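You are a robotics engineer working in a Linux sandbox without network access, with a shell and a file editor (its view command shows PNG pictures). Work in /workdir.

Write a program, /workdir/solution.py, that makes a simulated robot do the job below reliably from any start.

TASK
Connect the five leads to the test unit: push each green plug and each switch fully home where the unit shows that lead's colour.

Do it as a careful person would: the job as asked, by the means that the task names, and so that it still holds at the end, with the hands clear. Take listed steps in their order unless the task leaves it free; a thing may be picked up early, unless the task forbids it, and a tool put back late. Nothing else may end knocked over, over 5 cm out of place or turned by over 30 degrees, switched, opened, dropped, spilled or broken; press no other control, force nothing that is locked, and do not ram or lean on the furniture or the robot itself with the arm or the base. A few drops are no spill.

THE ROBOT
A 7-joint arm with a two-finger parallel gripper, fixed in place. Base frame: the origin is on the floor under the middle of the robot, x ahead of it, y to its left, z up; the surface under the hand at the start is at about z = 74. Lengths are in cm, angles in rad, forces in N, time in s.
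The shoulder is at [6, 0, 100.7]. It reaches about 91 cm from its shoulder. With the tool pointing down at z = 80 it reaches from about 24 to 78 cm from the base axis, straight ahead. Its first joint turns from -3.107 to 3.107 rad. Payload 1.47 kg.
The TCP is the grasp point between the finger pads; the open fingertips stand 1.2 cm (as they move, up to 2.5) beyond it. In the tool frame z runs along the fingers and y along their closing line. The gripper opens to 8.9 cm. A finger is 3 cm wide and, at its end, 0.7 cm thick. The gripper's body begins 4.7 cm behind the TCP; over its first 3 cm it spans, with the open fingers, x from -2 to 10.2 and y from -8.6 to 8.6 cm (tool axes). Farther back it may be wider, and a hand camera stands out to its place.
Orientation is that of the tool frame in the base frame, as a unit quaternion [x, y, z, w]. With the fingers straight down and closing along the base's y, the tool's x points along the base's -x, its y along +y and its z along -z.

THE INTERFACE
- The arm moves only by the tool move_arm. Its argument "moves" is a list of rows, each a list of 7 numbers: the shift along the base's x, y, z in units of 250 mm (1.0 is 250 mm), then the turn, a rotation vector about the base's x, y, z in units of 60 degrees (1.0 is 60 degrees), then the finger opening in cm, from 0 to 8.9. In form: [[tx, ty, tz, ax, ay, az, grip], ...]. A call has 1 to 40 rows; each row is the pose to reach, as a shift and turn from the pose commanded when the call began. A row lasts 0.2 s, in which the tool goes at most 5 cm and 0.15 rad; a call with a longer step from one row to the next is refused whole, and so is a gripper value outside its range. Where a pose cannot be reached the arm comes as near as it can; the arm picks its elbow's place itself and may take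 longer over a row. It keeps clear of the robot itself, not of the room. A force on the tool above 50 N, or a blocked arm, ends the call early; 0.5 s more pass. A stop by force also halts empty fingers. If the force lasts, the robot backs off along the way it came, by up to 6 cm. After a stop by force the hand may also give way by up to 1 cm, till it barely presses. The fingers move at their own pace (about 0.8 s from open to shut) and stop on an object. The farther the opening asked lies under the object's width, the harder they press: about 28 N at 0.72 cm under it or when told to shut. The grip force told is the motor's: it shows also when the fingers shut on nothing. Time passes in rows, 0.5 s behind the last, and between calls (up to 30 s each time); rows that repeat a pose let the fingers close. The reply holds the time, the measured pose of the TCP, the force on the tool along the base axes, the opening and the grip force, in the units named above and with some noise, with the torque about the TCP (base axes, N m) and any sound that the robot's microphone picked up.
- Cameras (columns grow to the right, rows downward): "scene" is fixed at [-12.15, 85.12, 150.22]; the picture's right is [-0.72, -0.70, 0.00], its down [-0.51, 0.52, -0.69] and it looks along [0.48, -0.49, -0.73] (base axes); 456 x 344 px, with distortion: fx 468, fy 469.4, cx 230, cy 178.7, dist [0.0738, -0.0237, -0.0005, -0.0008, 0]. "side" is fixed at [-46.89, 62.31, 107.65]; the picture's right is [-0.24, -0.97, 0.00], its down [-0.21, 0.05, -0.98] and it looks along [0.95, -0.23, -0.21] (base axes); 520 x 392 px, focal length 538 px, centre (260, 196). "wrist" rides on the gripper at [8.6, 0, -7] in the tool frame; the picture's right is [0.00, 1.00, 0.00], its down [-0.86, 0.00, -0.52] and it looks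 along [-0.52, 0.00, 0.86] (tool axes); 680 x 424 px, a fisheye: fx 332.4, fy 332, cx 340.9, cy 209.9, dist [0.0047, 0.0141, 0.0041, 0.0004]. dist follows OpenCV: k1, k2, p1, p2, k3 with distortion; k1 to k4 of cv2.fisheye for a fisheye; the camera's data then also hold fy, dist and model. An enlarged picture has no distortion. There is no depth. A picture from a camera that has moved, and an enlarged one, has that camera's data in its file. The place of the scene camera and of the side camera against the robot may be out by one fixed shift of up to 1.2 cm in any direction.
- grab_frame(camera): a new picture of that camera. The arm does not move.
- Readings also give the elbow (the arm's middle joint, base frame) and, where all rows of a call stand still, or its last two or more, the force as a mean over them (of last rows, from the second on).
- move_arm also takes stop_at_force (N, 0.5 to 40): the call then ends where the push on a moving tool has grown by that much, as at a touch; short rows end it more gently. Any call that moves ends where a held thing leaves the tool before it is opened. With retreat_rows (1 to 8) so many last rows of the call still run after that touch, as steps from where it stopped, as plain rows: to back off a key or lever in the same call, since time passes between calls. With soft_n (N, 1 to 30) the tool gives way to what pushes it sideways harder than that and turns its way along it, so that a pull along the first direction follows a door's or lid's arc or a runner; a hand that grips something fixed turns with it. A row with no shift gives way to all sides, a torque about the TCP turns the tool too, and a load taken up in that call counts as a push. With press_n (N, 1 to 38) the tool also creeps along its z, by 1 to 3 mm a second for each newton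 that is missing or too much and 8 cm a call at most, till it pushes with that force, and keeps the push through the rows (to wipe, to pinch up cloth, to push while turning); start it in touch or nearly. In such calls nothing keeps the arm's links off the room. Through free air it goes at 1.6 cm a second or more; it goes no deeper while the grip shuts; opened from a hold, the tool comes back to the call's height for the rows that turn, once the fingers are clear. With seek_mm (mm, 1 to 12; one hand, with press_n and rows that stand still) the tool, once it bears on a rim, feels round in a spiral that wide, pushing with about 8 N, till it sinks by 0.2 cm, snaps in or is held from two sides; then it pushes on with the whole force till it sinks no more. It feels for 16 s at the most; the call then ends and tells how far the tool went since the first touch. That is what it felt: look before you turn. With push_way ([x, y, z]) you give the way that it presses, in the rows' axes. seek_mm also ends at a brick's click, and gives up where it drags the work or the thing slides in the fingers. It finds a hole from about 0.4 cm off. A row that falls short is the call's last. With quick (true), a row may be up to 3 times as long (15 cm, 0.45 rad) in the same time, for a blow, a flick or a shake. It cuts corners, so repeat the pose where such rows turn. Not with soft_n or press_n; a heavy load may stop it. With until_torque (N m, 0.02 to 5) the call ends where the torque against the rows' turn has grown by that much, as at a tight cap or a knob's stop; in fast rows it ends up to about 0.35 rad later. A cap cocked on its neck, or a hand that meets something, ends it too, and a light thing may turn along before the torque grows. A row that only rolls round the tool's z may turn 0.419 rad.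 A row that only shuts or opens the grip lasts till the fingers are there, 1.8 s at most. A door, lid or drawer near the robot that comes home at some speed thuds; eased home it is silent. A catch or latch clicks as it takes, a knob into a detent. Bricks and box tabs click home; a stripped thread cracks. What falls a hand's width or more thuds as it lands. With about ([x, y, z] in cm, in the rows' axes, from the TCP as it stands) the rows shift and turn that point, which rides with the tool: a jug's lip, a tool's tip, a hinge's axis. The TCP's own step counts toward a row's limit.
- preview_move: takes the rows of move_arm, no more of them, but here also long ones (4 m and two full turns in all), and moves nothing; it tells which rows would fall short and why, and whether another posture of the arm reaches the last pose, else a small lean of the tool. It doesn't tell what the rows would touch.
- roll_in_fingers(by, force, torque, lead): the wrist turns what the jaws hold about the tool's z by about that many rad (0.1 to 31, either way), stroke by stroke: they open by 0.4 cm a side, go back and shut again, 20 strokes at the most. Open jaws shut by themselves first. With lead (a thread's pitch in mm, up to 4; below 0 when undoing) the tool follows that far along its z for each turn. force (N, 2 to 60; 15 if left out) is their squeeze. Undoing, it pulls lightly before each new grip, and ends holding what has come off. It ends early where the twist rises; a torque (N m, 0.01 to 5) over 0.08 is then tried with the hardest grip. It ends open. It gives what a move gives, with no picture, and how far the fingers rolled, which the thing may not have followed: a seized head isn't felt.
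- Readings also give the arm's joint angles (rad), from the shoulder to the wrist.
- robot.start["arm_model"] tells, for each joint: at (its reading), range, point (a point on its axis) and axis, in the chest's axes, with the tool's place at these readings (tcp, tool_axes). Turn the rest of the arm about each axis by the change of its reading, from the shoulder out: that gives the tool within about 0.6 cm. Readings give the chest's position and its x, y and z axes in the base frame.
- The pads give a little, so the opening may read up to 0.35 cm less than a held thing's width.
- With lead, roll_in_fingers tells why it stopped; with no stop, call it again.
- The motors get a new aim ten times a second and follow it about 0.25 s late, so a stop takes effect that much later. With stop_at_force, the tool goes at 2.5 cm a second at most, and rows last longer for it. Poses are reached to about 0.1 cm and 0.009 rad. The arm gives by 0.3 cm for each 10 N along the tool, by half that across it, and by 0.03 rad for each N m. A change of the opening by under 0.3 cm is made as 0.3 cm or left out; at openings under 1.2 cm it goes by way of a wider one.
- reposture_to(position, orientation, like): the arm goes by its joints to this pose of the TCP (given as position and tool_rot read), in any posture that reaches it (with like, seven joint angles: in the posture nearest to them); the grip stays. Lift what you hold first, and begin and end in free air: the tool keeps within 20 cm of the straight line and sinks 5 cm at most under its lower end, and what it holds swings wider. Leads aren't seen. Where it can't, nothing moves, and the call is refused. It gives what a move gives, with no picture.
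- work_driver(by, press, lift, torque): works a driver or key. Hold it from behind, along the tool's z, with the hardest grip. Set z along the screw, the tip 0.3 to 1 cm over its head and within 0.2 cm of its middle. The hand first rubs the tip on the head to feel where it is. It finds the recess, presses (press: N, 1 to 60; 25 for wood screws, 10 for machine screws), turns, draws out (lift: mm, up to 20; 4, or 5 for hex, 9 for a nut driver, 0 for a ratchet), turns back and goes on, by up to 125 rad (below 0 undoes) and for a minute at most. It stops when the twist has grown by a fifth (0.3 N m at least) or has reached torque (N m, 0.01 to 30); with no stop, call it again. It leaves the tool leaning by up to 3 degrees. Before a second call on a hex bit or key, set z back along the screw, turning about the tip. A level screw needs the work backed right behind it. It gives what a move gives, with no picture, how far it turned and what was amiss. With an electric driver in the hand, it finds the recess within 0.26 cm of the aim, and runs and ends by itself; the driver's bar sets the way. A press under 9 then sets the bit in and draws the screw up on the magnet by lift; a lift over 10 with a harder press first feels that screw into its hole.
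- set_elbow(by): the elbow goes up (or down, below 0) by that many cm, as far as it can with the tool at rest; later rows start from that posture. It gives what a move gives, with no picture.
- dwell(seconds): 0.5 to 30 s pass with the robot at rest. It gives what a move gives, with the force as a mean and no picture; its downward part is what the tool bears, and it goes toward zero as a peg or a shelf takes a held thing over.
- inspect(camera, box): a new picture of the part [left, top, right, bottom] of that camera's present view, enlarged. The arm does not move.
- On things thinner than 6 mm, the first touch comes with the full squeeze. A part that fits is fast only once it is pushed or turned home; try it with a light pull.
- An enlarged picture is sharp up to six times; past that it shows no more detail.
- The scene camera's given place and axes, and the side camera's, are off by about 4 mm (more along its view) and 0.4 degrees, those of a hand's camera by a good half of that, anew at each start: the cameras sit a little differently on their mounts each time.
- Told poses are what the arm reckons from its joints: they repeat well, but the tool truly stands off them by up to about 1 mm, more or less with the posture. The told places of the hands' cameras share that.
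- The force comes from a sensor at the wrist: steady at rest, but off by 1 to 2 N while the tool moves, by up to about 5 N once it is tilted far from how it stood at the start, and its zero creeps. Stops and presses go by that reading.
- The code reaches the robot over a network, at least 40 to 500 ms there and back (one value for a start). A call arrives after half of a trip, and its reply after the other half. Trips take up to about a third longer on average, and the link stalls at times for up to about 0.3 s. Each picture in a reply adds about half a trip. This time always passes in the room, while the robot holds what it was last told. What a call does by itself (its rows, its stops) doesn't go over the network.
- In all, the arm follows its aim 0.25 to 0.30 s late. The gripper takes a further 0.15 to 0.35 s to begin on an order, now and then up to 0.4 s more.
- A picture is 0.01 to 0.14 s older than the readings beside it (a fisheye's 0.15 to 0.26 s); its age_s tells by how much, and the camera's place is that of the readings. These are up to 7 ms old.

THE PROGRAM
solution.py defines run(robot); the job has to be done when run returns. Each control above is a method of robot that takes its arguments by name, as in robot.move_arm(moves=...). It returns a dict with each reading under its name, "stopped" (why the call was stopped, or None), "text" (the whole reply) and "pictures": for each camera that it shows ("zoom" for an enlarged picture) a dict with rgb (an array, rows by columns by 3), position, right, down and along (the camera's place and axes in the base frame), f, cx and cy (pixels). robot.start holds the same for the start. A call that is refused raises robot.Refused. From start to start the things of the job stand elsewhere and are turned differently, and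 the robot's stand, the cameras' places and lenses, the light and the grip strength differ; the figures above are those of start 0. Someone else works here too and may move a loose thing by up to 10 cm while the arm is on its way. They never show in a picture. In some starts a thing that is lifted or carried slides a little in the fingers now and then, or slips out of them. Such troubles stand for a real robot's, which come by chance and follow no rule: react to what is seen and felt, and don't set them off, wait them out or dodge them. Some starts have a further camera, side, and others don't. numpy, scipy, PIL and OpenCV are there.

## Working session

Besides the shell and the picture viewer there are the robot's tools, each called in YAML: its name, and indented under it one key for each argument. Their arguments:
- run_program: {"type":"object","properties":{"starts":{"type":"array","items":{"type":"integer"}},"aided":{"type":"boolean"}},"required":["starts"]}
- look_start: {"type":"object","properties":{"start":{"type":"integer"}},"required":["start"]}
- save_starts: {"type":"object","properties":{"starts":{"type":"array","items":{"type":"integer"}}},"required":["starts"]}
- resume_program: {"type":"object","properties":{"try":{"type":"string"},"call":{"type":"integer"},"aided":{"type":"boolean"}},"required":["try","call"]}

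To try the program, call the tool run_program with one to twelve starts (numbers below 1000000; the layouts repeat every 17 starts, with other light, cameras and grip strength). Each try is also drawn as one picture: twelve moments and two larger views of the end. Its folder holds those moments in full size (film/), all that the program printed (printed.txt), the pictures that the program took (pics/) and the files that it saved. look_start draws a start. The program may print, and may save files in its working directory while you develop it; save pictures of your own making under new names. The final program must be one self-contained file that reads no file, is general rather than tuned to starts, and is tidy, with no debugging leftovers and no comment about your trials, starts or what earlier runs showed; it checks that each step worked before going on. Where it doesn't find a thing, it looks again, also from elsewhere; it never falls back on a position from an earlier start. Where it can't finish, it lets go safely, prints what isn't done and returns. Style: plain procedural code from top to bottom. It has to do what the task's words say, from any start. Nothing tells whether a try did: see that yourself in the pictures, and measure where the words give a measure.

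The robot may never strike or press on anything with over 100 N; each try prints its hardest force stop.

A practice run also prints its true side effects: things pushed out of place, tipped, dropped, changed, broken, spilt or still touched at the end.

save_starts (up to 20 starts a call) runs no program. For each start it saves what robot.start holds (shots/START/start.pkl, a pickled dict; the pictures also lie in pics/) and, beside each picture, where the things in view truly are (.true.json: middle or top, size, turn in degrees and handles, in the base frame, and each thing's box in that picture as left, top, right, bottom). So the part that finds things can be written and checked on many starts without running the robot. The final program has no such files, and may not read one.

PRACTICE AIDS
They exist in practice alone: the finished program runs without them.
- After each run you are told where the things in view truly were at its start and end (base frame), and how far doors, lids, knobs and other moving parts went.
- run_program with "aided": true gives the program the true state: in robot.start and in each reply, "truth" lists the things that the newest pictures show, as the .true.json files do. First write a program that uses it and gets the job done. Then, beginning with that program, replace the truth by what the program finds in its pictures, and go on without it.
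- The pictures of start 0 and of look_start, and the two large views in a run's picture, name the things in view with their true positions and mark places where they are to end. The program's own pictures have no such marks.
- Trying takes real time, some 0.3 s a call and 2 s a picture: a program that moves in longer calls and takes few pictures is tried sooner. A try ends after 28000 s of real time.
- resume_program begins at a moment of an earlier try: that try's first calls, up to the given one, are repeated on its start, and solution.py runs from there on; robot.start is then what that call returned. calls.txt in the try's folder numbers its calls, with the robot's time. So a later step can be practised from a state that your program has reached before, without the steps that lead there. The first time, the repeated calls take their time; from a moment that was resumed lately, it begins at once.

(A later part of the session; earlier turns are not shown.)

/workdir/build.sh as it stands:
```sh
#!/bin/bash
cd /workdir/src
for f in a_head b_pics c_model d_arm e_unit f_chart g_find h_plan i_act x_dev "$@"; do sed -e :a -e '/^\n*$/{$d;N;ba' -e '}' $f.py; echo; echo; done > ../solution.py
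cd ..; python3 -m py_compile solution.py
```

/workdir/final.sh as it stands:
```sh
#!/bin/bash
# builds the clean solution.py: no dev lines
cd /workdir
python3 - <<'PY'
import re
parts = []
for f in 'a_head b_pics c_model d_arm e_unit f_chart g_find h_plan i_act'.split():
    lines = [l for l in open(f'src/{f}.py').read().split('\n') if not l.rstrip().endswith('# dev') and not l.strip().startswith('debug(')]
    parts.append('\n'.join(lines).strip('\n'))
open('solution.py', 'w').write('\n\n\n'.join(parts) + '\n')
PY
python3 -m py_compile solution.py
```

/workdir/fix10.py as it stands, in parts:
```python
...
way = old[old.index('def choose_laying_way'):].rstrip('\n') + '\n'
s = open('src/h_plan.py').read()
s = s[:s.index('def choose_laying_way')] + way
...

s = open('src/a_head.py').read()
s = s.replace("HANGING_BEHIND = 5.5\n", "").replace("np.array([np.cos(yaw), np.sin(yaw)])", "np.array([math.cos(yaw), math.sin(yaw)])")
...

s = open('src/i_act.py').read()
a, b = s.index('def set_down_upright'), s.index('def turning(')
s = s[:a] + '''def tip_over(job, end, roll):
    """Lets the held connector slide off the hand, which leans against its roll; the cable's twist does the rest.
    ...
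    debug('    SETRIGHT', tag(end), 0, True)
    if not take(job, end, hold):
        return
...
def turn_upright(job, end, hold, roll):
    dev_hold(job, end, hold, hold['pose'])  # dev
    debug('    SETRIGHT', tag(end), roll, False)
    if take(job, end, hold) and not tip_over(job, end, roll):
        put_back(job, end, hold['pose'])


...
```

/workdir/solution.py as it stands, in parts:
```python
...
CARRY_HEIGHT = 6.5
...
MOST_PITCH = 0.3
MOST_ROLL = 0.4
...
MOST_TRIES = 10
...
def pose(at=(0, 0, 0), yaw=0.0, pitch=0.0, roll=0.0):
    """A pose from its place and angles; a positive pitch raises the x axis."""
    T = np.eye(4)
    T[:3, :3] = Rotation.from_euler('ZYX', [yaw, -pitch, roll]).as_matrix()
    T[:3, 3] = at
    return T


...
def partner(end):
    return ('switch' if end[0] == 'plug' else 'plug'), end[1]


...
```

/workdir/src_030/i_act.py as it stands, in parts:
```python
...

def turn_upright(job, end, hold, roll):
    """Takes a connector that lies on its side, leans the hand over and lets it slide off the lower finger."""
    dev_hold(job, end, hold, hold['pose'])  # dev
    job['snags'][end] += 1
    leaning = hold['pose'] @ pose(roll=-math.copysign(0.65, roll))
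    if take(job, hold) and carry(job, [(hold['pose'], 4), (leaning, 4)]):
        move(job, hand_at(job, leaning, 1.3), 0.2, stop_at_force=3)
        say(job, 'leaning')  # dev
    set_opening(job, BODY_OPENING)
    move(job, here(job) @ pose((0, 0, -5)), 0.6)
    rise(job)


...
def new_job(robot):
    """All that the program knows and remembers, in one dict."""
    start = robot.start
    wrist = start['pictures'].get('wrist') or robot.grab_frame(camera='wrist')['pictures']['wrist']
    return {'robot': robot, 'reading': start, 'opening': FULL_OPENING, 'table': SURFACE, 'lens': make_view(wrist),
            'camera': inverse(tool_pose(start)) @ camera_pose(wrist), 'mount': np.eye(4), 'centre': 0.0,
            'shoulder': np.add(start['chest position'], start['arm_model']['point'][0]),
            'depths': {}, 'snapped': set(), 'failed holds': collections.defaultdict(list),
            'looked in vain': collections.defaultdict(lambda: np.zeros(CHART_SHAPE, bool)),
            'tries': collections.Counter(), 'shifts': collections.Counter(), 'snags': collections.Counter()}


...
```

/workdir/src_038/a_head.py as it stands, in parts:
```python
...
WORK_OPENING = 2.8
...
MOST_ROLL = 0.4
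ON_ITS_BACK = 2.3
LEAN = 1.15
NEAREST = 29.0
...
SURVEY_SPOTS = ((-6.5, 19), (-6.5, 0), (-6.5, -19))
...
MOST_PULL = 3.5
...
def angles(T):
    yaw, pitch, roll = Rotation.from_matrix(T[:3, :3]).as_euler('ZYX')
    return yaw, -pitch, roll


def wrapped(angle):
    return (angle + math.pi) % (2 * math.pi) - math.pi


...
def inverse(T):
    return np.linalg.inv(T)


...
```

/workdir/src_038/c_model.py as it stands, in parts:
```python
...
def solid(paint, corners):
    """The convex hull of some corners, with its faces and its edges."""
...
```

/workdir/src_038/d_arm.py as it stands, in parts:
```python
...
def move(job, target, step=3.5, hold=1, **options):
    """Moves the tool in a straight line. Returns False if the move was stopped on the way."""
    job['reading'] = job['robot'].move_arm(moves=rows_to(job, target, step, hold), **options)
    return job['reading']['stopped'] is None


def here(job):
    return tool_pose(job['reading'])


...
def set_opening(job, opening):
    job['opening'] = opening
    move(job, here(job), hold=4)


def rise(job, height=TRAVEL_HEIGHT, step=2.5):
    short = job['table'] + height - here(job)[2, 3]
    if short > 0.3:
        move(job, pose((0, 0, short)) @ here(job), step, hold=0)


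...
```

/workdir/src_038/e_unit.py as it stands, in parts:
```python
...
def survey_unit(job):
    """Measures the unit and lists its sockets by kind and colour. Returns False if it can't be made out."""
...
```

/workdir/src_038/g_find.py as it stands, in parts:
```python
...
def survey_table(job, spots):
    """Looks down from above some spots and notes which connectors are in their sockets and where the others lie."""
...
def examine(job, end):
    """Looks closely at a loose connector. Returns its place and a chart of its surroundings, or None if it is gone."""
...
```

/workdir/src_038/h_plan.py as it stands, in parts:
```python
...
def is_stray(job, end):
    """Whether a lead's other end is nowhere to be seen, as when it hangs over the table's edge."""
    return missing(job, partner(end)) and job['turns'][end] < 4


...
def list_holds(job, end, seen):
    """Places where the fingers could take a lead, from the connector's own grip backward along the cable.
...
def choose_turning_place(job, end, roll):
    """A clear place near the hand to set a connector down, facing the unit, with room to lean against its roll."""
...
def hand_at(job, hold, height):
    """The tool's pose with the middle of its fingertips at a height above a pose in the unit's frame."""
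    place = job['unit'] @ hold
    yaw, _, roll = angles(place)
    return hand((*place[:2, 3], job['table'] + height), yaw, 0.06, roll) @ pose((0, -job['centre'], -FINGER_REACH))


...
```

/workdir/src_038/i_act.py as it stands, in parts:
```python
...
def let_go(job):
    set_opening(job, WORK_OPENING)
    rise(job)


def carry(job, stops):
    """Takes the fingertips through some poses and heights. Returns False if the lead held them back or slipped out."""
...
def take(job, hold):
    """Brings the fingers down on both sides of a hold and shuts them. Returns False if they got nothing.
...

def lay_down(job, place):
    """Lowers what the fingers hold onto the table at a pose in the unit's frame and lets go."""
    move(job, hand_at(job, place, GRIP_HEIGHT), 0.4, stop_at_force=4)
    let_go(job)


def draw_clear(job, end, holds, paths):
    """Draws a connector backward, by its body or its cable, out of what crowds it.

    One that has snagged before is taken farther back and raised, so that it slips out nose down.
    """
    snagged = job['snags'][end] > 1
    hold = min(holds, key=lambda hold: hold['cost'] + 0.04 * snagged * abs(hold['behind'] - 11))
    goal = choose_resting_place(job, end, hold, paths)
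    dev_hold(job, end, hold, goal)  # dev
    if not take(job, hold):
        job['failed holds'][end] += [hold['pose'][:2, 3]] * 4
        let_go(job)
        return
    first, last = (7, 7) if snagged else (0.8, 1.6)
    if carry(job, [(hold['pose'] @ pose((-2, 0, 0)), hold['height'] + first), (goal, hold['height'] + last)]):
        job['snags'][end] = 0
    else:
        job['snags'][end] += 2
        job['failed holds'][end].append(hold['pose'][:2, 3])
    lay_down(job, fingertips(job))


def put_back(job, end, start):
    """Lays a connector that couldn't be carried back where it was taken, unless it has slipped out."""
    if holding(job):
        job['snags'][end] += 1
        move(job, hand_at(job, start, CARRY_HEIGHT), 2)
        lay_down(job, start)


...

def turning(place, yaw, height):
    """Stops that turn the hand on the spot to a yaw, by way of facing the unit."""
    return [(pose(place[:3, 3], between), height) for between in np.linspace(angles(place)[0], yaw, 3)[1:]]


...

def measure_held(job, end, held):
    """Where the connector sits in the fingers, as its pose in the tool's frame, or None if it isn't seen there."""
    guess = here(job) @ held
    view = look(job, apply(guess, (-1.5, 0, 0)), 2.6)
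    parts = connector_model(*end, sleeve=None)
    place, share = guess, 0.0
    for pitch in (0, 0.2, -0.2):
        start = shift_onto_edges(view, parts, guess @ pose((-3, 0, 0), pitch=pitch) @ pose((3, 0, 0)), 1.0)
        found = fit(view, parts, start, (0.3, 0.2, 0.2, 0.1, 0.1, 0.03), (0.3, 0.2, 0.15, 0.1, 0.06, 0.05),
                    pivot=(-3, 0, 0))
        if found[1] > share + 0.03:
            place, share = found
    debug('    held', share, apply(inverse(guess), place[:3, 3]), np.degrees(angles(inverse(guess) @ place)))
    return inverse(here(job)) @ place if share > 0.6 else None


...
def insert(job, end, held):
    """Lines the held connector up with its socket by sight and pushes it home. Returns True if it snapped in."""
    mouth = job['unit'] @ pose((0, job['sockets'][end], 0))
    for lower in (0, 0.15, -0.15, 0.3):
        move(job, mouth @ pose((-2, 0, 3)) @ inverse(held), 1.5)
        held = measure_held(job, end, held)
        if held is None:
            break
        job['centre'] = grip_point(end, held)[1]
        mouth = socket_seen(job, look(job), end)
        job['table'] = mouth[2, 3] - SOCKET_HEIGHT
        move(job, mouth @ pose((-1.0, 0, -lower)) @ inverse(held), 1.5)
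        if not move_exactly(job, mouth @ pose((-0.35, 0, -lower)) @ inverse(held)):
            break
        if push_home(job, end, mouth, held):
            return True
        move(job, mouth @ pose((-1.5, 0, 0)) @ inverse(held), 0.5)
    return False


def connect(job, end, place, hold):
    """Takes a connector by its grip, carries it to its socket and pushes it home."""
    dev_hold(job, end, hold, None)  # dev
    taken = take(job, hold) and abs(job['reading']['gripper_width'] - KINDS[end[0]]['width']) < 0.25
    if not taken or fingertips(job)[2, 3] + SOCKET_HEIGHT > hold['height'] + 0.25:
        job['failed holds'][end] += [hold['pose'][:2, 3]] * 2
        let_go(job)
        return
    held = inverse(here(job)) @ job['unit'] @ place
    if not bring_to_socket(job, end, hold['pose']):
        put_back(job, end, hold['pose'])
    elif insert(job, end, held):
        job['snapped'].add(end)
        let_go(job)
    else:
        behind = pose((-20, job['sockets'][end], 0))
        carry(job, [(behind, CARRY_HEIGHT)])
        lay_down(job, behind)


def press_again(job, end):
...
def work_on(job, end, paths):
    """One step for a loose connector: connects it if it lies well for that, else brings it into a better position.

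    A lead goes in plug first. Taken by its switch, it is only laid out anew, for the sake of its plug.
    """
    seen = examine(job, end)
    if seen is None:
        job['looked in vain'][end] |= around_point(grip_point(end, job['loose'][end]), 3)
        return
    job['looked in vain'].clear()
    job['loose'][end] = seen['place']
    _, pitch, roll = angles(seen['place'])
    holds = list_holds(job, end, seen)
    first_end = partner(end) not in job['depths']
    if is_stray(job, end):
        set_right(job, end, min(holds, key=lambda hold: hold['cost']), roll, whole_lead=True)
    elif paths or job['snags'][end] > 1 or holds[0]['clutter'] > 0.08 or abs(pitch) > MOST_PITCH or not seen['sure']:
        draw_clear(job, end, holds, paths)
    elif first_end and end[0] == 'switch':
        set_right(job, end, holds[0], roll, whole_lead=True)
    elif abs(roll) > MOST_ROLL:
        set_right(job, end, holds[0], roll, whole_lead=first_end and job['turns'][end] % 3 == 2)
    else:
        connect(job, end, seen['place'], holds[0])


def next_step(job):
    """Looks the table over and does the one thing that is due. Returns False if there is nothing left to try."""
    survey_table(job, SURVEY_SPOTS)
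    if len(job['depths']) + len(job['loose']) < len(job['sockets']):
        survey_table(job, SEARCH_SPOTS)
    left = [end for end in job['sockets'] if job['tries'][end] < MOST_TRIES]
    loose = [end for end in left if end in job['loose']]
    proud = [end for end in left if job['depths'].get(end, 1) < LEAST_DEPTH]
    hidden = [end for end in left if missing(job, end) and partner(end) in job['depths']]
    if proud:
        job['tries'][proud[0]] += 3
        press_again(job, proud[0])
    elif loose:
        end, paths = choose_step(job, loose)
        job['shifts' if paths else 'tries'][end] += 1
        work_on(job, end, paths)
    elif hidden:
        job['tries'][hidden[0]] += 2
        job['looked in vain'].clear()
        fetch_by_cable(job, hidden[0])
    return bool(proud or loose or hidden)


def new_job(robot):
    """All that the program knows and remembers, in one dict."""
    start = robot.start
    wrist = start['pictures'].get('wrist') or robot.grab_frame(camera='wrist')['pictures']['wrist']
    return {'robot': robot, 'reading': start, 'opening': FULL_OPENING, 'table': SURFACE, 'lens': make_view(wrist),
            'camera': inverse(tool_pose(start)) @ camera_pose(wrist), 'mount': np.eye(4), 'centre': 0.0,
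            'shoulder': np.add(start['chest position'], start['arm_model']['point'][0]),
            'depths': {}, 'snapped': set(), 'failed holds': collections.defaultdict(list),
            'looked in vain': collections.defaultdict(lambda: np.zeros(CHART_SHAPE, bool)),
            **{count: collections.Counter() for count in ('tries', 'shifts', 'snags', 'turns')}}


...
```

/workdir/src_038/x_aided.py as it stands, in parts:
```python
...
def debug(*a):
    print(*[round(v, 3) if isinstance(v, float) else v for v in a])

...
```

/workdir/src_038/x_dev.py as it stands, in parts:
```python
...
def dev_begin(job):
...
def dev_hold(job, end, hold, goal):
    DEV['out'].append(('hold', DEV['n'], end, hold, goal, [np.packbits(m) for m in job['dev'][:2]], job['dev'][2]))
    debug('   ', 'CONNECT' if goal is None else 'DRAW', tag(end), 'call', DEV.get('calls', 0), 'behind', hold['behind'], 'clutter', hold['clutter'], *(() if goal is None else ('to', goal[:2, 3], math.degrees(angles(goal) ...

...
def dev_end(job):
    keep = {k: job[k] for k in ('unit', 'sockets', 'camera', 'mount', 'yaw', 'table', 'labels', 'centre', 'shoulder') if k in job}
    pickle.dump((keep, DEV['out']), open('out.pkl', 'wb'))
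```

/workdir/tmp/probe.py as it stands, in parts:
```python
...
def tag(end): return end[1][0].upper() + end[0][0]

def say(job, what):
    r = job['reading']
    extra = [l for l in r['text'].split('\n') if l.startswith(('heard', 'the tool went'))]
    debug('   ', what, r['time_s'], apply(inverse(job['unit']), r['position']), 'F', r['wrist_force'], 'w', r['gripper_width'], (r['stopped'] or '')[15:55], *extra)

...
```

```bash
cd /workdir; cat >> fix10.py <<'EOF'

s = open('src/i_act.py').read()
s = s.replace("if not take(job, end, hold):", "if not pick_up(job, end, hold):").replace("if take(job, end, hold) and", "if pick_up(job, end, hold) and")
s = s.replace('''    if not take(job, hold):
        job['failed holds'][end] += [hold['pose'][:2, 3]] * 4
        let_go(job)
        return
''', '''    if not pick_up(job, end, hold):
        return
''')
s = s.replace('''def lay_down(job, place):''', '''def pick_up(job, end, hold):
    """Takes a loose lead at a hold. If the fingers get nothing, they withdraw, and that spot is avoided from now on."""
    if take(job, hold):
        return True
    job['failed holds'][end] += [hold['pose'][:2, 3]] * 4
    let_go(job)
    return False


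def lay_down(job, place):''')
s = s.replace('''    else:
        behind = pose((-20, job['sockets'][end], 0))
        carry(job, [(behind, CARRY_HEIGHT)])
        lay_down(job, behind)
''', '''    elif end[0] == 'plug' or not tip_over(job, end, math.pi):
        behind = pose((-20, job['sockets'][end], 0))
        carry(job, [(behind, CARRY_HEIGHT)])
        lay_down(job, behind)
''')
s = s.replace('''    """Takes a connector by its grip, carries it to its socket and pushes it home."""''', '''    """Takes a connector by its grip, carries it to its socket and pushes it home.

    A switch that won't go in may be on its back, which doesn't show from above.
    """''')
a, b = s.index("    first_end = partner(end) not in job['depths']\n"), s.index('def next_step')
s = s[:a] + '''    if is_stray(job, end):
        lay_out_anew(job, end, min(holds, key=lambda hold: hold['cost']))
    elif paths or job['snags'][end] > 1 or holds[0]['clutter'] > 0.08 or abs(pitch) > MOST_PITCH or not seen['sure']:
        draw_clear(job, end, holds, paths)
    elif end[0] == 'switch' and partner(end) not in job['depths']:
        lay_out_anew(job, end, holds[0])
    elif abs(roll) > MOST_ROLL:
        turn_upright(job, end, holds[0], roll)
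    else:
        connect(job, end, seen['place'], holds[0])


''' + s[b:]
s = s.replace("left = [end for end in job['sockets'] if job['tries'][end] < MOST_TRIES]", "left = [end for end in job['sockets'] if max(job['tries'][end], job['tries'][partner(end)]) < MOST_TRIES]")
s = s.replace("**{count: collections.Counter() for count in ('tries', 'shifts', 'snags', 'turns')}}", "'tries': collections.Counter(), 'shifts': collections.Counter(), 'snags': collections.Counter()}")
open('src/i_act.py', 'w').write(s)
EOF
python3 fix10.py; ./build.sh; grep -n "turns\|HANGING_BEHIND\|set_right\|set_down" solution.py; sed -n '/^def survey_unit/,/^$/p' src/e_unit.py | head -50; grep -n "" runs/038_start129/calls.txt | sed -n '905,925p'
```

```text
319:    """Moves a model till its edges lie on the picture's. Returns its pose and the share of its edges that were found.
359:    """Moves the tool in a straight line. Returns False if the move was stopped on the way."""
573:    """Measures the unit and lists its sockets by kind and colour. Returns False if it can't be made out."""
753:    """Follows a lead's cable backward from a connector's tail. Returns points 0.5 cm apart."""
919:    """Looks closely at a loose connector. Returns its place and a chart of its surroundings, or None if it is gone."""
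1188:    """Takes the fingertips through some poses and heights. Returns False if the lead held them back or slipped out."""
1198:    """Brings the fingers down on both sides of a hold and shuts them. Returns False if they got nothing.
1269:    For one on its back, the hand leans to each side in turn. Returns False if it couldn't be carried to a clear place.
1352:    """Pushes the held connector in by small steps, giving way sideways. Returns True if it snapped in.
1383:    """Carries the held connector to the front of its socket. Returns False if the lead snagged or slipped out.
1400:    """Lines the held connector up with its socket by sight and pushes it home. Returns True if it snapped in."""
1497:    """Looks the table over and does the one thing that is due. Returns False if there is nothing left to try."""
def survey_unit(job):
    """Measures the unit and lists its sockets by kind and colour. Returns False if it can't be made out."""
    job['unit'] = search_unit(job)
    if job['unit'] is None:
        return False
    yaw = angles(job['unit'])[0]
    go_over(job, hand_for_view(job, apply(job['unit'], (-7, 0, 0)), 26, yaw, 0.4))
    set_opening(job, FULL_OPENING)
    for aside, height in ((0, 0), (3, 2), (-3, 4)):
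        move(job, hand_for_view(job, apply(job['unit'], (-7, aside, 0)), 26 + height, yaw, 0.4))
        view = look(job)
        if not calibrate_camera(job, view):
            continue
        view = look(job)
        unit = rough_unit(view)
        if unit is None:
            continue
        job['unit'] = unit
        colours = read_labels(job, view)
        labels = label_model(colours, SOCKET_PLACES)
        unit, share = fit(view, labels, unit, (1, 1, 1, 1e-4, 1e-4, 0.05), (0.8, 0.6, 0.4, 0.3, 0.2, 0.2), 'top')
        job['unit'] = unit
        side = green_side(job, view)
        sockets = {('plug' if y * side > 0 else 'switch', colour): y for colour, y in zip(colours, SOCKET_PLACES)}
        debug('unit', unit[:3, 3], math.degrees(angles(unit)[0]), share, colours, side, job['mount'][:3, 3])
        if share > 0.5 and len(sockets) == len(SOCKET_PLACES):
            job.update(sockets=sockets, labels=labels, table=unit[2, 3] - SOCKET_HEIGHT, yaw=angles(unit)[0])
            return True
    return False

905:905 1983.3 s grab_frame
906:906 1985.9 s move_arm
907:907 1986.2 s grab_frame
908:908 1988.8 s move_arm
909:909 1989.1 s grab_frame
910:910 1993.8 s move_arm
911:911 1994.1 s grab_frame
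912:912 1994.7 s inspect
913:913 1997.8 s move_arm
914:914 1998.1 s inspect
915:915 2001.6 s move_arm
916:916 2003.1 s move_arm
917:917 2006.5 s move_arm
918:918 2007.7 s move_arm
919:919 2009.0 s move_arm
920:920 2010.2 s move_arm
921:921 2012.7 s move_arm
922:922 2015.0 s move_arm
923:923 2018.8 s move_arm
924:924 2022.1 s move_arm
925:925 2026.8 s move_arm
```

resume_program:
  try: "038_start129"
  call: 909

```text
start 129: the program ran to its end; ended at 2847 s after 377 calls; force stops 0; side effects: none; picture: runs/039_start129/film.png
truly, at the start (base frame, cm): white test lead middle [21.0, 37.9, 74.3]; white lead plug middle [27.9, 48.3, 74.7], turned -46.0 degrees; white lead switch middle [32.2, 45.4, 74.5], turned -45.0 degrees; red test lead middle [31.3, 43.0, 74.3]; red lead plug middle [38.2, 53.7, 74.7], turned -44.0 degrees; red lead switch middle [41.8, 50.9, 74.5], turned -44.0 degrees; orange test lead middle [34.9, 31.3, 74.3]; orange lead plug middle [40.9, 42.3, 74.7], turned -40.0 degrees; orange lead switch middle [45.4, 39.9, 74.5], turned -41.0 degrees; blue test lead middle [36.9, 39.9, 74.4]; blue lead plug middle [46.1, 48.4, 74.7], turned -56.0 degrees; blue lead switch middle [49.5, 44.6, 74.5], turned -60.0 degrees; yellow test lead middle [59.9, 17.3, 74.3]; yellow lead plug middle [63.5, 29.2, 74.7], turned -29.0 degrees; yellow lead switch middle [68.4, 27.7, 74.5], turned -29.0 degrees
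truly, at the end (base frame, cm): white test lead middle [43.8, 38.4, 76.0]; white lead plug middle [43.4, 54.0, 78.0], turned -45.0 degrees; white lead switch middle [59.7, 39.2, 78.0], turned -45.0 degrees; red test lead middle [38.1, 47.2, 75.8]; red lead plug middle [32.8, 64.6, 78.0], turned -44.0 degrees; red lead switch middle [56.2, 42.7, 78.0], turned -45.0 degrees; orange test lead middle [49.6, 33.9, 75.6]; orange lead plug middle [46.9, 50.4, 77.9], turned -45.0 degrees; orange lead switch middle [66.8, 32.1, 78.0], turned -45.0 degrees; blue test lead middle [38.4, 45.9, 76.4]; blue lead plug middle [36.3, 61.1, 78.0], turned -45.0 degrees; blue lead switch middle [52.6, 46.2, 78.0], turned 135.0 degrees; yellow test lead middle [45.2, 40.1, 76.0]; yellow lead plug middle [39.9, 57.5, 78.0], turned -44.0 degrees; yellow lead switch middle [63.2, 35.7, 78.0], turned -45.0 degrees; yellow tray middle [20.5, 73.5, 75.2], turned -45.0 degrees
All five leads are connected.
```

```bash
cd /workdir; ./sm.sh 039; grep -v "straighten\|seat\|loose\|touch\|down\|order" runs/039_start129/log.txt | sed 's/  */ /g' | cut -c1-230
```

```text
039 129 [13] 1:(Bp s1.0 p0 r179) 1:(Bp s0.95 p0 r180) TURNBp 1:leaning 2:(Bp s1.0 p0 r180) 2:(Bp s0.99 p0 r180) TURNBp 2:leaning 3:(Bp s0.99 p0 r180) 3:(Bp s0.98 p0 r-180) TURNBp 3:leaning LAYBs 5:lost(Bp) 6:(Bp s0.91 p-7 r90) 6:(Bp s0.94 p-7 r90) TURNBp 6:leaning 7:(Bp s0.96 p0 r-100) 7:(Bp s0.9 p0 r80) TURNBp 7:leaning 8:(Bp s0.97 p0 r-100) 8:(Bp s0.92 p0 r80) TURNBp 8:leaning LAYBs Bp 11:(Bs s0.97 p-18 r0) dBs Bs
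unit [51.03 49.57 78.05] 45.05 1.0 ['red', 'blue', 'yellow', 'white', 'orange', 'blue', 'red', 'white', 'yellow', 'orange'] 1.0 [ 0.11 -0.2 -0.3 ]
#1 call 14 t 2010 in: Rp 0.81 Yp 0.80 Wp 0.82 Op 0.80 Rs 0.83 Ws 0.83 Ys 0.82 Os 0.83 | lost: []
 Bp score 0.94 share 1.0 [-27.6 -5.32 -3.25] [ 10.86 0.04 179.13]
 Bp score 0.94 share 0.95 [-27.52 -5.28 -3.27] [ 11.3 0.47 179.79]
 DRAW Bp call 19 behind 3.6 clutter 0.0 to [-27.52 -5.28] 11.3
 SETRIGHT Bp 3.14 False
 grip 2034.3 [-27.64 -5.35 -1.06] F [-0.1, 0.4, -1.3] w 1.41 
 TIP Bp 3.14 -1.15 [-24. -7.]
 leaning 2047.6 [-24.07 -4.69 0.31] F [0.8, 2.1, -1.9] w 1.41 
#2 call 38 t 2063 in: Rp 0.84 Yp 0.83 Wp 0.82 Op 0.80 Rs 0.84 Ws 0.83 Ys 0.83 Os 0.81 | lost: []
 Bp score 1.0 share 1.0 [-24.33 -8.35 -3.3 ] [ -5.45 0.11 179.69]
 Bp score 1.0 share 0.99 [-24.34 -8.35 -3.24] [ -5.09 0.12 179.64]
 DRAW Bp call 43 behind 3.6 clutter 0.0 to [-24.34 -8.35] -5.09
 SETRIGHT Bp 3.14 False
 grip 2089.0 [-24.53 -8.31 -1.05] F [-0.2, 0.5, -1.4] w 1.41 
 TIP Bp 3.14 1.15 [-25. -6.]
 leaning 2101.8 [-25.09 -8.29 0.29] F [2.3, 1.1, 0.7] w 1.41 
#3 call 65 t 2119 in: Rp 0.80 Yp 0.80 Wp 0.82 Op 0.81 Rs 0.82 Ws 0.86 Ys 0.83 Os 0.84 | lost: []
 Bp score 1.0 share 0.99 [-24.51 -6.81 -3.29] [ -0.37 0.02 179.87]
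 Bp score 1.0 share 0.98 [-24.51 -6.8 -3.27] [ 0.1 0.38 -179.92]
 DRAW Bp call 70 behind 3.6 clutter 0.0 to [-24.51 -6.8 ] 0.1
 SETRIGHT Bp -3.14 False
 grip 2142.6 [-24.65 -6.79 -1.13] F [0.1, 0.7, -1.5] w 1.41 
 TIP Bp -3.14 -1.15 [-25. -5.]
 leaning 2155.1 [-25.1 -2.75 0.34] F [1.3, 2.2, -1.9] w 1.41 
#4 call 89 t 2172 in: Rp 0.82 Yp 0.81 Wp 0.82 Op 0.80 Rs 0.83 Ws 0.83 Ys 0.82 Os 0.82 | lost: []
 Bs score 1.0 share 1.0 [-30.18 -13.73 -3.49] [-91.68 0.89 -0.09]
 DRAW Bs call 92 behind 3.45 clutter 0.0 to [-30.18 -13.73] -91.68
 SETRIGHT Bs 0 True
 grip 2191.8 [-30.17 -13.55 -1.12] F [0.0, 0.6, -1.5] w 1.6 
 LIFT (-25 22 -115°) (-27 11 -88°) (-23 0 -61°) (-19 -4 -48°) (-15 -8 -34°)
#5 call 124 t 2280 in: Rp 0.82 Yp 0.81 Wp 0.80 Op 0.79 Rs 0.83 Ws 0.85 Ys 0.78 Os 0.83 | lost: ['Bp']
#6 call 141 t 2306 in: Rp 0.85 Yp 0.84 Wp 0.83 Op 0.82 Rs 0.85 Ws 0.83 Ys 0.80 Os 0.81 | lost: []
 Bp score 1.0 share 0.91 [-21.57 29.48 -3.05] [68.79 -6.72 89.84]
 Bp score 1.0 share 0.94 [-21.55 29.44 -3.05] [68.66 -7.3 90.2 ]
 DRAW Bp call 146 behind 3.6 clutter 0.0 to [-21.57 29.41] 68.66
 SETRIGHT Bp 1.57 False
 grip 2334.8 [-21.66 29.24 -1.1 ] F [0.1, 0.6, -1.3] w 1.41 
 TIP Bp 1.57 -1.15 [-22. 23.]
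 leaning 2348.9 [-22.03 25.32 0.39] F [1.5, 2.3, -1.7] w 1.41 
#7 call 167 t 2364 in: Rp 0.81 Yp 0.81 Wp 0.81 Op 0.80 Rs 0.83 Ws 0.86 Ys 0.82 Os 0.83 | lost: []
 Bp score 1.0 share 0.96 [-21.14 22.16 -3.28] [ 8.31 0.36 -99.53]
 Bp score 1.0 share 0.9 [-21.11 22.13 -3.3 ] [ 8.25 0.01 80.49]
 DRAW Bp call 172 behind 3.6 clutter 0.0 to [-21.14 22.16] 8.31
 SETRIGHT Bp -1.74 False
 grip 2388.9 [-21.3 22.2 -1.08] F [0.2, 0.7, -1.4] w 1.41 
 TIP Bp -1.74 1.15 [-21. 20.]
 leaning 2401.7 [-21.05 17.66 0.27] F [2.0, 0.9, 1.1] w 1.41 
#8 call 191 t 2417 in: Rp 0.83 Yp 0.82 Wp 0.82 Op 0.81 Rs 0.80 Ws 0.84 Ys 0.82 Os 0.82 | lost: []
 Bp score 0.97 share 0.97 [-21.42 20.47 -3.28] [ 11.62 0.32 -99.65]
 Bp score 0.97 share 0.92 [-21.38 20.48 -3.28] [11.71 0.02 80.4 ]
 DRAW Bp call 196 behind 3.6 clutter 0.0 to [-21.38 20.48] 11.71
 SETRIGHT Bp 1.4 False
 grip 2444.4 [-21.55 20.44 -1.07] F [0.1, 0.8, -1.0] w 1.41 
 TIP Bp 1.4 -1.15 [-22. 18.]
 leaning 2457.1 [-22.06 20.24 0.32] F [1.2, 2.4, -1.9] w 1.41 
#9 call 217 t 2472 in: Rp 0.82 Yp 0.82 Wp 0.83 Op 0.81 Rs 0.81 Ws 0.85 Ys 0.80 Os 0.82 | lost: []
 Bs score 0.99 share 0.98 [-16.34 -4.44 -3.08] [-63.82 -10.62 -0.23]
 DRAW Bs call 220 behind 3.45 clutter 0.0 to [-16.36 -4.38] -64.96
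 SETRIGHT Bs 0 True
 grip 2493.8 [-16.36 -4.26 -0.94] F [-0.2, 0.6, 1.5] w 1.6 
 LIFT (-25 22 -115°) (-27 11 -88°) (-23 0 -61°) (-19 -4 -48°) (-15 -8 -34°)
#10 call 253 t 2581 in: Rp 0.83 Yp 0.82 Wp 0.83 Op 0.82 Rs 0.84 Ws 0.84 Ys 0.83 Os 0.82 | lost: []
 Bp score 1.0 share 0.98 [-26.97 21.96 -3.28] [62.14 0.01 0.34]
 CONNECT Bp call 256 behind 3.6 clutter 0.0
 grip 2601.6 [-27.06 21.84 -0.99] F [0.0, 1.2, -1.1] w 1.41 
 LIFT (-20 -13 103°) (-21 -2 86°) (-18 9 69°) (-15 14 60°) (-12 18 52°)
 held 1.0 [-0.09 -0.03 -0.05] [-0.17 0.3 2.58]
 push (-0.13|-0 0 0) (0.02|-2 -0 0) (0.16|-7 -1 2) (0.26|-8 -1 1) (0.32|-11 -1 2) (0.68|-9 -1 2 S) (0.76|-10 -1 1) (0.76|-17 -2 4) (0.76|-20 -3 4) (0.80|-24 -2 4)
#11 call 309 t 2714 in: Rp 0.83 Bp 0.83 Yp 0.82 Wp 0.83 Op 0.81 Rs 0.82 Ws 0.85 Ys 0.80 Os 0.81 | lost: []
 Bs score 0.98 share 0.97 [-20.4 -13.66 -2.67] [-132.19 -18.48 0.06]
 DRAW Bs call 313 behind 3.45 clutter 0.0 to [-20.05 -9.54] -93.22
 grip 2740.3 [-20.18 -13.49 -1.12] F [-0.3, 1.1, -1.0] w 1.6 
#12 call 332 t 2760 in: Rp 0.83 Bp 0.83 Yp 0.81 Wp 0.83 Op 0.81 Rs 0.81 Ws 0.83 Ys 0.82 Os 0.82 | lost: []
 Bs score 0.99 share 0.99 [-19.59 -9.76 -3.04] [-111.04 -12.05 0.04]
 CONNECT Bs call 335 behind 3.45 clutter 0.0
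 grip 2783.0 [-19.51 -9.59 -1.15] F [-0.4, 0.8, -0.8] w 1.6 
 held 0.96 [-0.06 -0.06 -0.09] [-0.42 -3.1 -0.41]
 push (-0.09|-0 0 0) (0.06|-1 0 -0) (0.16|-4 0 -0) (0.31|-7 1 1) (0.43|-9 1 2) (0.66|-8 0 2) (0.83|-9 0 2 S) (0.84|-13 1 2) (0.84|-21 0 5) (0.84|-25 -0 6)
#13 call 377 t 2847 in: Rp 0.82 Bp 0.81 Yp 0.80 Wp 0.84 Op 0.82 Bs 0.80 Rs 0.82 Ws 0.86 Ys 0.80 Os 0.82 | lost: []
```

```bash
cd /workdir; cat > src/x_flip.py <<'EOF'
def run(robot):
    job = new_job(robot)
    dev_begin(job)
    survey_unit(job); survey_table(job, SURVEY_SPOTS)
    end = ('plug', 'blue')
    seen = examine(job, end); job['loose'][end] = seen['place']
    holds = list_holds(job, end, seen)
    connect(job, end, seen['place'] @ pose(roll=math.pi), holds[0])
    survey_table(job, SURVEY_SPOTS)
    dev_end(job)
EOF
./build.sh x_flip
```

```text
(no output)
```

resume_program:
  try: "038_start129"
  call: 909

```text
start 129: the program ran to its end; ended at 2130 s after 56 calls; force stops 0; side effects: none; picture: runs/040_start129/film.png
truly, at the start (base frame, cm): white test lead middle [21.0, 37.9, 74.3]; white lead plug middle [27.9, 48.3, 74.7], turned -46.0 degrees; white lead switch middle [32.2, 45.4, 74.5], turned -45.0 degrees; red test lead middle [31.3, 43.0, 74.3]; red lead plug middle [38.2, 53.7, 74.7], turned -44.0 degrees; red lead switch middle [41.8, 50.9, 74.5], turned -44.0 degrees; orange test lead middle [34.9, 31.3, 74.3]; orange lead plug middle [40.9, 42.3, 74.7], turned -40.0 degrees; orange lead switch middle [45.4, 39.9, 74.5], turned -41.0 degrees; blue test lead middle [36.9, 39.9, 74.4]; blue lead plug middle [46.1, 48.4, 74.7], turned -56.0 degrees; blue lead switch middle [49.5, 44.6, 74.5], turned -60.0 degrees; yellow test lead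 middle [59.9, 17.3, 74.3]; yellow lead plug middle [63.5, 29.2, 74.7], turned -29.0 degrees; yellow lead switch middle [68.4, 27.7, 74.5], turned -29.0 degrees
truly, at the end (base frame, cm): white test lead middle [43.7, 38.4, 76.0]; white lead plug middle [43.4, 54.0, 78.0], turned -45.0 degrees; white lead switch middle [59.7, 39.2, 78.0], turned -45.0 degrees; red test lead middle [38.1, 47.2, 75.9]; red lead plug middle [32.8, 64.6, 78.0], turned -44.0 degrees; red lead switch middle [56.2, 42.7, 78.0], turned -45.0 degrees; orange test lead middle [49.6, 33.9, 75.7]; orange lead plug middle [46.9, 50.4, 78.0], turned -45.0 degrees; orange lead switch middle [66.8, 32.1, 78.0], turned -45.0 degrees; blue test lead middle [32.1, 38.2, 75.0]; blue lead plug middle [22.0, 50.2, 74.7], turned 166.0 degrees; blue lead switch middle [44.9, 23.4, 74.6], turned 30.0 degrees; yellow test lead middle [45.3, 40.1, 76.0]; yellow lead plug middle [39.9, 57.5, 78.0], turned -44.0 degrees; yellow lead switch middle [63.2, 35.6, 78.0], turned -45.0 degrees
```

```bash
cd /workdir; grep -v "straighten\|seat\|loose\|touch\|down\|order" runs/040_start129/log.txt | sed 's/  */ /g' | cut -c1-260
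```

```text
unit [50.97 49.57 78.01] 45.08 1.0 ['red', 'blue', 'yellow', 'white', 'orange', 'blue', 'red', 'white', 'yellow', 'orange'] 1.0 [ 0.07 -0.17 -0.27]
#1 call 14 t 2010 in: Rp 0.84 Yp 0.83 Wp 0.81 Op 0.80 Rs 0.82 Ws 0.83 Ys 0.80 Os 0.81 | lost: []
 Bp score 0.95 share 1.0 [-27.59 -5.31 -3.26] [ 10.88 -0.04 179.29]
 Bp score 0.95 share 0.96 [-27.52 -5.26 -3.25] [ 11.31 0.41 179.76]
 CONNECT Bp call 19 behind 3.6 clutter 0.0
 grip 2035.1 [-27.59 -5.3 -1.13] F [0.1, 0.7, -1.8] w 1.41 
 LIFT (-20 -13 103°) (-21 -2 86°) (-18 9 69°) (-15 14 60°) (-12 18 52°)
 held 0.58 [-0.05 -0.05 -0.1 ] [ 0.15 -0.82 -0.05]
#2 call 56 t 2130 in: Rp 0.82 Yp 0.81 Wp 0.83 Op 0.82 Rs 0.81 Ws 0.87 Ys 0.83 Os 0.84 | lost: []
```

```bash
cd /workdir; cat > src/x_flip.py <<'EOF'
true_model = connector_model
FLIP = []
def connector_model(kind, colour, sleeve='steel'):
    parts = true_model(kind, colour, sleeve)
    if FLIP and (kind, colour) == ('plug', 'blue'):
        parts = [solid(p['paint'], p['corners'] * (1, -1, -1)) for p in parts]
    return parts

def run(robot):
    job = new_job(robot)
    dev_begin(job)
    survey_unit(job); survey_table(job, SURVEY_SPOTS)
    end = ('plug', 'blue')
    seen = examine(job, end); job['loose'][end] = seen['place']
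    holds = list_holds(job, end, seen)
    FLIP.append(1)
    connect(job, end, seen['place'] @ pose(roll=math.pi), holds[0])
    survey_table(job, SURVEY_SPOTS)
    dev_end(job)
EOF
./build.sh x_flip
```

```text
(no output)
```

resume_program:
  try: "038_start129"
  call: 909

```text
start 129: the program ran to its end; ended at 2142 s after 72 calls; force stops 0; side effects: none; picture: runs/041_start129/film.png
truly, at the start (base frame, cm): white test lead middle [21.0, 37.9, 74.3]; white lead plug middle [27.9, 48.3, 74.7], turned -46.0 degrees; white lead switch middle [32.2, 45.4, 74.5], turned -45.0 degrees; red test lead middle [31.3, 43.0, 74.3]; red lead plug middle [38.2, 53.7, 74.7], turned -44.0 degrees; red lead switch middle [41.8, 50.9, 74.5], turned -44.0 degrees; orange test lead middle [34.9, 31.3, 74.3]; orange lead plug middle [40.9, 42.3, 74.7], turned -40.0 degrees; orange lead switch middle [45.4, 39.9, 74.5], turned -41.0 degrees; blue test lead middle [36.9, 39.9, 74.4]; blue lead plug middle [46.1, 48.4, 74.7], turned -56.0 degrees; blue lead switch middle [49.5, 44.6, 74.5], turned -60.0 degrees; yellow test lead middle [59.9, 17.3, 74.3]; yellow lead plug middle [63.5, 29.2, 74.7], turned -29.0 degrees; yellow lead switch middle [68.4, 27.7, 74.5], turned -29.0 degrees
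truly, at the end (base frame, cm): white test lead middle [43.7, 38.5, 76.0]; white lead plug middle [43.4, 54.0, 78.0], turned -45.0 degrees; white lead switch middle [59.7, 39.2, 78.0], turned -45.0 degrees; red test lead middle [38.1, 47.2, 75.9]; red lead plug middle [32.8, 64.6, 78.0], turned -44.0 degrees; red lead switch middle [56.2, 42.7, 78.0], turned -45.0 degrees; orange test lead middle [49.6, 33.9, 75.7]; orange lead plug middle [46.9, 50.4, 78.0], turned -45.0 degrees; orange lead switch middle [66.8, 32.1, 78.0], turned -45.0 degrees; blue test lead middle [35.4, 42.3, 75.3]; blue lead plug middle [36.3, 61.0, 78.0], turned 135.0 degrees; blue lead switch middle [45.0, 23.4, 74.5], turned 37.0 degrees; yellow test lead middle [45.3, 40.1, 76.0]; yellow lead plug middle [39.9, 57.5, 78.0], turned -44.0 degrees; yellow lead switch middle [63.2, 35.6, 78.0], turned -45.0 degrees
```

```bash
cd /workdir; grep -v "straighten\|seat\|loose\|touch\|down\|order" runs/041_start129/log.txt | sed 's/  */ /g' | cut -c1-260
```

```text
unit [50.97 49.58 78. ] 45.1 1.0 ['red', 'blue', 'yellow', 'white', 'orange', 'blue', 'red', 'white', 'yellow', 'orange'] 1.0 [ 0.07 -0.17 -0.27]
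#1 call 14 t 2010 in: Rp 0.85 Yp 0.84 Wp 0.81 Op 0.81 Rs 0.82 Ws 0.85 Ys 0.80 Os 0.82 | lost: []
 Bp score 0.95 share 0.99 [-27.6 -5.3 -3.24] [ 10.87 -0.03 179.24]
 Bp score 0.95 share 0.95 [-27.52 -5.25 -3.25] [ 11.3 0.42 179.73]
 CONNECT Bp call 19 behind 3.6 clutter 0.0
 grip 2034.3 [-27.67 -5.27 -1.12] F [-0.1, 0.3, -1.4] w 1.41 
 LIFT (-20 -13 103°) (-21 -2 86°) (-18 9 69°) (-15 14 60°) (-12 18 52°)
 held 1.0 [-0.09 -0.04 -0.15] [ 0.17 -1.41 -0.43]
 push (-0.16|0 1 0) (0.00|-2 0 1) (0.14|-6 -1 2) (0.21|-8 -1 2) (0.32|-10 -2 3) (0.59|-9 -1 2) (0.74|-9 -1 1 S) (0.76|-13 -2 3) (0.75|-17 -3 4) (0.76|-23 -3 5)
#2 call 72 t 2141 in: Rp 0.83 Bp 0.81 Yp 0.81 Wp 0.83 Op 0.81 Rs 0.83 Ws 0.85 Ys 0.81 Os 0.82 | lost: []
```

```bash
cd /workdir; cat > fix11.py <<'EOF'
def sub(f, a, b):
    s = open(f).read(); assert s.count(a) >= 1, a; open(f, 'w').write(s.replace(a, b))
A, I, H = 'src/a_head.py', 'src/i_act.py', 'src/h_plan.py'
sub(A, "ON_ITS_BACK = 2.3\n", "")
s = open(I).read()
a, b = s.index('def tip_over'), s.index('def turning(')
s = s[:a] + '''def turn_flat(job, end, hold, roll):
    """Takes a connector that lies on its side to a clear place, leans the hand far over and lets it slide off."""
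    dev_hold(job, end, hold, hold['pose'])  # dev
    debug('    SETRIGHT', tag(end), roll, False)
    if not pick_up(job, end, hold):
        return
    lean = -math.copysign(LEAN, roll)
    spot = choose_turning_place(job, end, lean)
    if not carry(job, [(hold['pose'], CARRY_HEIGHT + 1), (spot, CARRY_HEIGHT + 1)]):
        put_back(job, end, hold['pose'])
        return
    leaning = spot @ pose(roll=lean)
    if move(job, hand_at(job, leaning, CARRY_HEIGHT + 1), 0.6, stop_at_force=MOST_PULL + 6):
        move(job, hand_at(job, leaning, 3.3), 0.3, stop_at_force=3)
    say(job, 'leaning')  # dev
    set_opening(job, WORK_OPENING)
    move(job, here(job) @ pose((0, 0, -5)), 0.6)
    rise(job)


''' + s[b:]
a, b = s.index('def turn_upright'), s.index('def measure_held')
s = s[:a] + s[b:]
open(I, 'w').write(s)
sub(I, "turn_upright(job, end, holds[0], roll)", "turn_flat(job, end, holds[0], roll)")
sub(I, "    elif end[0] == 'plug' or not tip_over(job, end, math.pi):\n", "    else:\n")
sub(I, '''    """Takes a connector by its grip, carries it to its socket and pushes it home.

    A switch that won't go in may be on its back, which doesn't show from above.
    """''', '''    """Takes a connector by its grip, carries it to its socket and pushes it home."""''')
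sub(I, '''    """Lines the held connector up with its socket by sight and pushes it home. Returns True if it snapped in."""
    mouth = job['unit'] @ pose((0, job['sockets'][end], 0))
''', '''    """Lines the held connector up with its socket by sight and pushes it home. Returns True if it snapped in.

    The connectors aren't keyed: one that was taken on its back goes in that way up.
    """
    mouth = job['unit'] @ pose((0, job['sockets'][end], 0))
    roll = math.pi if held[2, 2] > 0 else 0.0
''')
for at in ("(-2, 0, 3)", "(-1.0, 0, -lower)", "(-0.35, 0, -lower)", "(-1.5, 0, 0)"):
    sub(I, "mouth @ pose(%s) @ inverse(held)" % at, "mouth @ pose(%s, roll=roll) @ inverse(held)" % at)
sub(I, '''    _, pitch, roll = angles(seen['place'])
''', '''    _, pitch, roll = angles(seen['place'])
    roll = wrapped(2 * roll) / 2
''')
EOF
python3 fix11.py; ./build.sh y_slip; sed -n '/^def insert/,/^def press_again/p;/^def work_on/,/^def next_step/p' src/i_act.py
```

```text
def insert(job, end, held):
    """Lines the held connector up with its socket by sight and pushes it home. Returns True if it snapped in.

    The connectors aren't keyed: one that was taken on its back goes in that way up.
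    """
    mouth = job['unit'] @ pose((0, job['sockets'][end], 0))
    roll = math.pi if held[2, 2] > 0 else 0.0
    for lower in (0, 0.15, -0.15, 0.3):
        move(job, mouth @ pose((-2, 0, 3), roll=roll) @ inverse(held), 1.5)
        held = measure_held(job, end, held)
        if held is None:
            break
        job['centre'] = grip_point(end, held)[1]
        mouth = socket_seen(job, look(job), end)
        job['table'] = mouth[2, 3] - SOCKET_HEIGHT
        move(job, mouth @ pose((-1.0, 0, -lower), roll=roll) @ inverse(held), 1.5)
        if not move_exactly(job, mouth @ pose((-0.35, 0, -lower), roll=roll) @ inverse(held)):
            break
        if push_home(job, end, mouth, held):
            return True
        move(job, mouth @ pose((-1.5, 0, 0), roll=roll) @ inverse(held), 0.5)
    return False


def connect(job, end, place, hold):
    """Takes a connector by its grip, carries it to its socket and pushes it home."""
    dev_hold(job, end, hold, None)  # dev
    taken = take(job, hold) and abs(job['reading']['gripper_width'] - KINDS[end[0]]['width']) < 0.25
    if not taken or fingertips(job)[2, 3] + SOCKET_HEIGHT > hold['height'] + 0.25:
        job['failed holds'][end] += [hold['pose'][:2, 3]] * 2
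        let_go(job)
        return
    held = inverse(here(job)) @ job['unit'] @ place
    if not bring_to_socket(job, end, hold['pose']):
        put_back(job, end, hold['pose'])
    elif insert(job, end, held):
        job['snapped'].add(end)
        let_go(job)
    else:
        behind = pose((-20, job['sockets'][end], 0))
        carry(job, [(behind, CARRY_HEIGHT)])
        lay_down(job, behind)


def press_again(job, end):
def work_on(job, end, paths):
    """One step for a loose connector: connects it if it lies well for that, else brings it into a better position.

    A lead goes in plug first. Taken by its switch, it is only laid out anew, for the sake of its plug.
    """
    seen = examine(job, end)
    if seen is None:
        job['looked in vain'][end] |= around_point(grip_point(end, job['loose'][end]), 3)
        return
    job['looked in vain'].clear()
    job['loose'][end] = seen['place']
    _, pitch, roll = angles(seen['place'])
    roll = wrapped(2 * roll) / 2
    holds = list_holds(job, end, seen)
    if is_stray(job, end):
        lay_out_anew(job, end, min(holds, key=lambda hold: hold['cost']))
    elif paths or job['snags'][end] > 1 or holds[0]['clutter'] > 0.08 or abs(pitch) > MOST_PITCH or not seen['sure']:
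        draw_clear(job, end, holds, paths)
    elif end[0] == 'switch' and partner(end) not in job['depths']:
        lay_out_anew(job, end, holds[0])
    elif abs(roll) > MOST_ROLL:
        turn_flat(job, end, holds[0], roll)
    else:
        connect(job, end, seen['place'], holds[0])


def next_step(job):
```

resume_program:
  try: "030_start129"
  call: 191

```text
start 129: the program ran to its end; ended at 1780 s after 620 calls; force stops 0; side effects: none; picture: runs/042_start129/film.png
truly, at the start (base frame, cm): white test lead middle [21.0, 37.9, 74.3]; white lead plug middle [27.9, 48.3, 74.7], turned -46.0 degrees; white lead switch middle [32.2, 45.4, 74.5], turned -45.0 degrees; red test lead middle [31.3, 43.0, 74.3]; red lead plug middle [38.2, 53.7, 74.7], turned -44.0 degrees; red lead switch middle [41.8, 50.9, 74.5], turned -44.0 degrees; orange test lead middle [34.9, 31.3, 74.3]; orange lead plug middle [40.9, 42.3, 74.7], turned -40.0 degrees; orange lead switch middle [45.4, 39.9, 74.5], turned -41.0 degrees; blue test lead middle [36.9, 39.9, 74.4]; blue lead plug middle [46.1, 48.4, 74.7], turned -56.0 degrees; blue lead switch middle [49.5, 44.6, 74.5], turned -60.0 degrees; yellow test lead middle [59.9, 17.3, 74.3]; yellow lead plug middle [63.5, 29.2, 74.7], turned -29.0 degrees; yellow lead switch middle [68.4, 27.7, 74.5], turned -29.0 degrees
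truly, at the end (base frame, cm): white test lead middle [43.6, 38.5, 75.7]; white lead plug middle [43.4, 54.0, 78.0], turned -45.0 degrees; white lead switch middle [59.7, 39.2, 78.0], turned -45.0 degrees; red test lead middle [38.2, 47.1, 76.3]; red lead plug middle [32.8, 64.6, 78.0], turned -45.0 degrees; red lead switch middle [56.2, 42.7, 78.0], turned -45.0 degrees; orange test lead middle [49.5, 33.9, 75.8]; orange lead plug middle [46.9, 50.4, 78.0], turned -45.0 degrees; orange lead switch middle [66.8, 32.1, 78.0], turned -45.0 degrees; blue test lead middle [36.3, 45.9, 75.7]; blue lead plug middle [36.3, 61.0, 77.9], turned -45.0 degrees; blue lead switch middle [52.6, 46.3, 78.0], turned -46.0 degrees; yellow test lead middle [45.1, 40.0, 76.4]; yellow lead plug middle [39.9, 57.5, 78.0], turned -44.0 degrees; yellow lead switch middle [63.2, 35.6, 78.0], turned -45.0 degrees; yellow tray middle [20.5, 73.5, 75.2], turned -45.0 degrees
All five leads are connected.
```

```bash
cd /workdir; ./sm.sh 042
```

```text
042 129 [17] 1:lost(Bs) 2:lost(Bs) 2:(Bp s0.91 p-3 r-90) 2:(Bp s0.86 p-3 r168) LAYBp Wp 3:!at Wp h19 3:!heard: thud dRp Yp 5:!at Yp h19 5:!heard: thud Wp Ws Bp Bs Rp 10:!at Rp h10 10:!heard: thud Rp Rs 12:!at Rs h14 Rs Yp Ys 15:!at Ys h15 Ys
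```

```bash
cd /workdir; ls runs | tail -4; cp -r src src_042 2>/dev/null; ./final.sh; wc -l solution.py; awk 'length>120' solution.py; grep -n "dev\|debug\|say(\|DEV\|SLIP" solution.py; python3 - <<'EOF'
import ast,re
s=open('solution.py').read(); t=ast.parse(s)
names=[n.name for n in t.body if isinstance(n,ast.FunctionDef)]+[x.id for n in t.body if isinstance(n,ast.Assign) for x in n.targets]
print('unused:',[n for n in names if len(re.findall(r'\b%s\b'%n,s))<2])
import builtins
defined=set(names)|set(dir(builtins))|{'collections','itertools','math','cv2','np','ConvexHull','Rotation'}
for f in t.body:
    if isinstance(f,ast.FunctionDef):
        loc={a.arg for g in ast.walk(f) if isinstance(g,ast.arguments) for a in g.args+g.kwonlyargs+([g.vararg] if g.vararg else [])+([g.kwarg] if g.kwarg else [])}
        loc|={n.id for n in ast.walk(f) if isinstance(n,ast.Name) and isinstance(n.ctx,ast.Store)}|{g.name for g in ast.walk(f) if isinstance(g,(ast.FunctionDef,ast.ExceptHandler)) and g.name}
        used={n.id for n in ast.walk(f) if isinstance(n,ast.Name) and isinstance(n.ctx,ast.Load)}
        bad=used-loc-defined
        idle={n for n in loc-used if n!='_' and n!=f.name}
        if bad or idle: print(f.name,'undefined',bad,'idle',idle)
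EOF
```

```text
039_start129
040_start129
041_start129
042_start129
1514 solution.py
unused: ['run']
```

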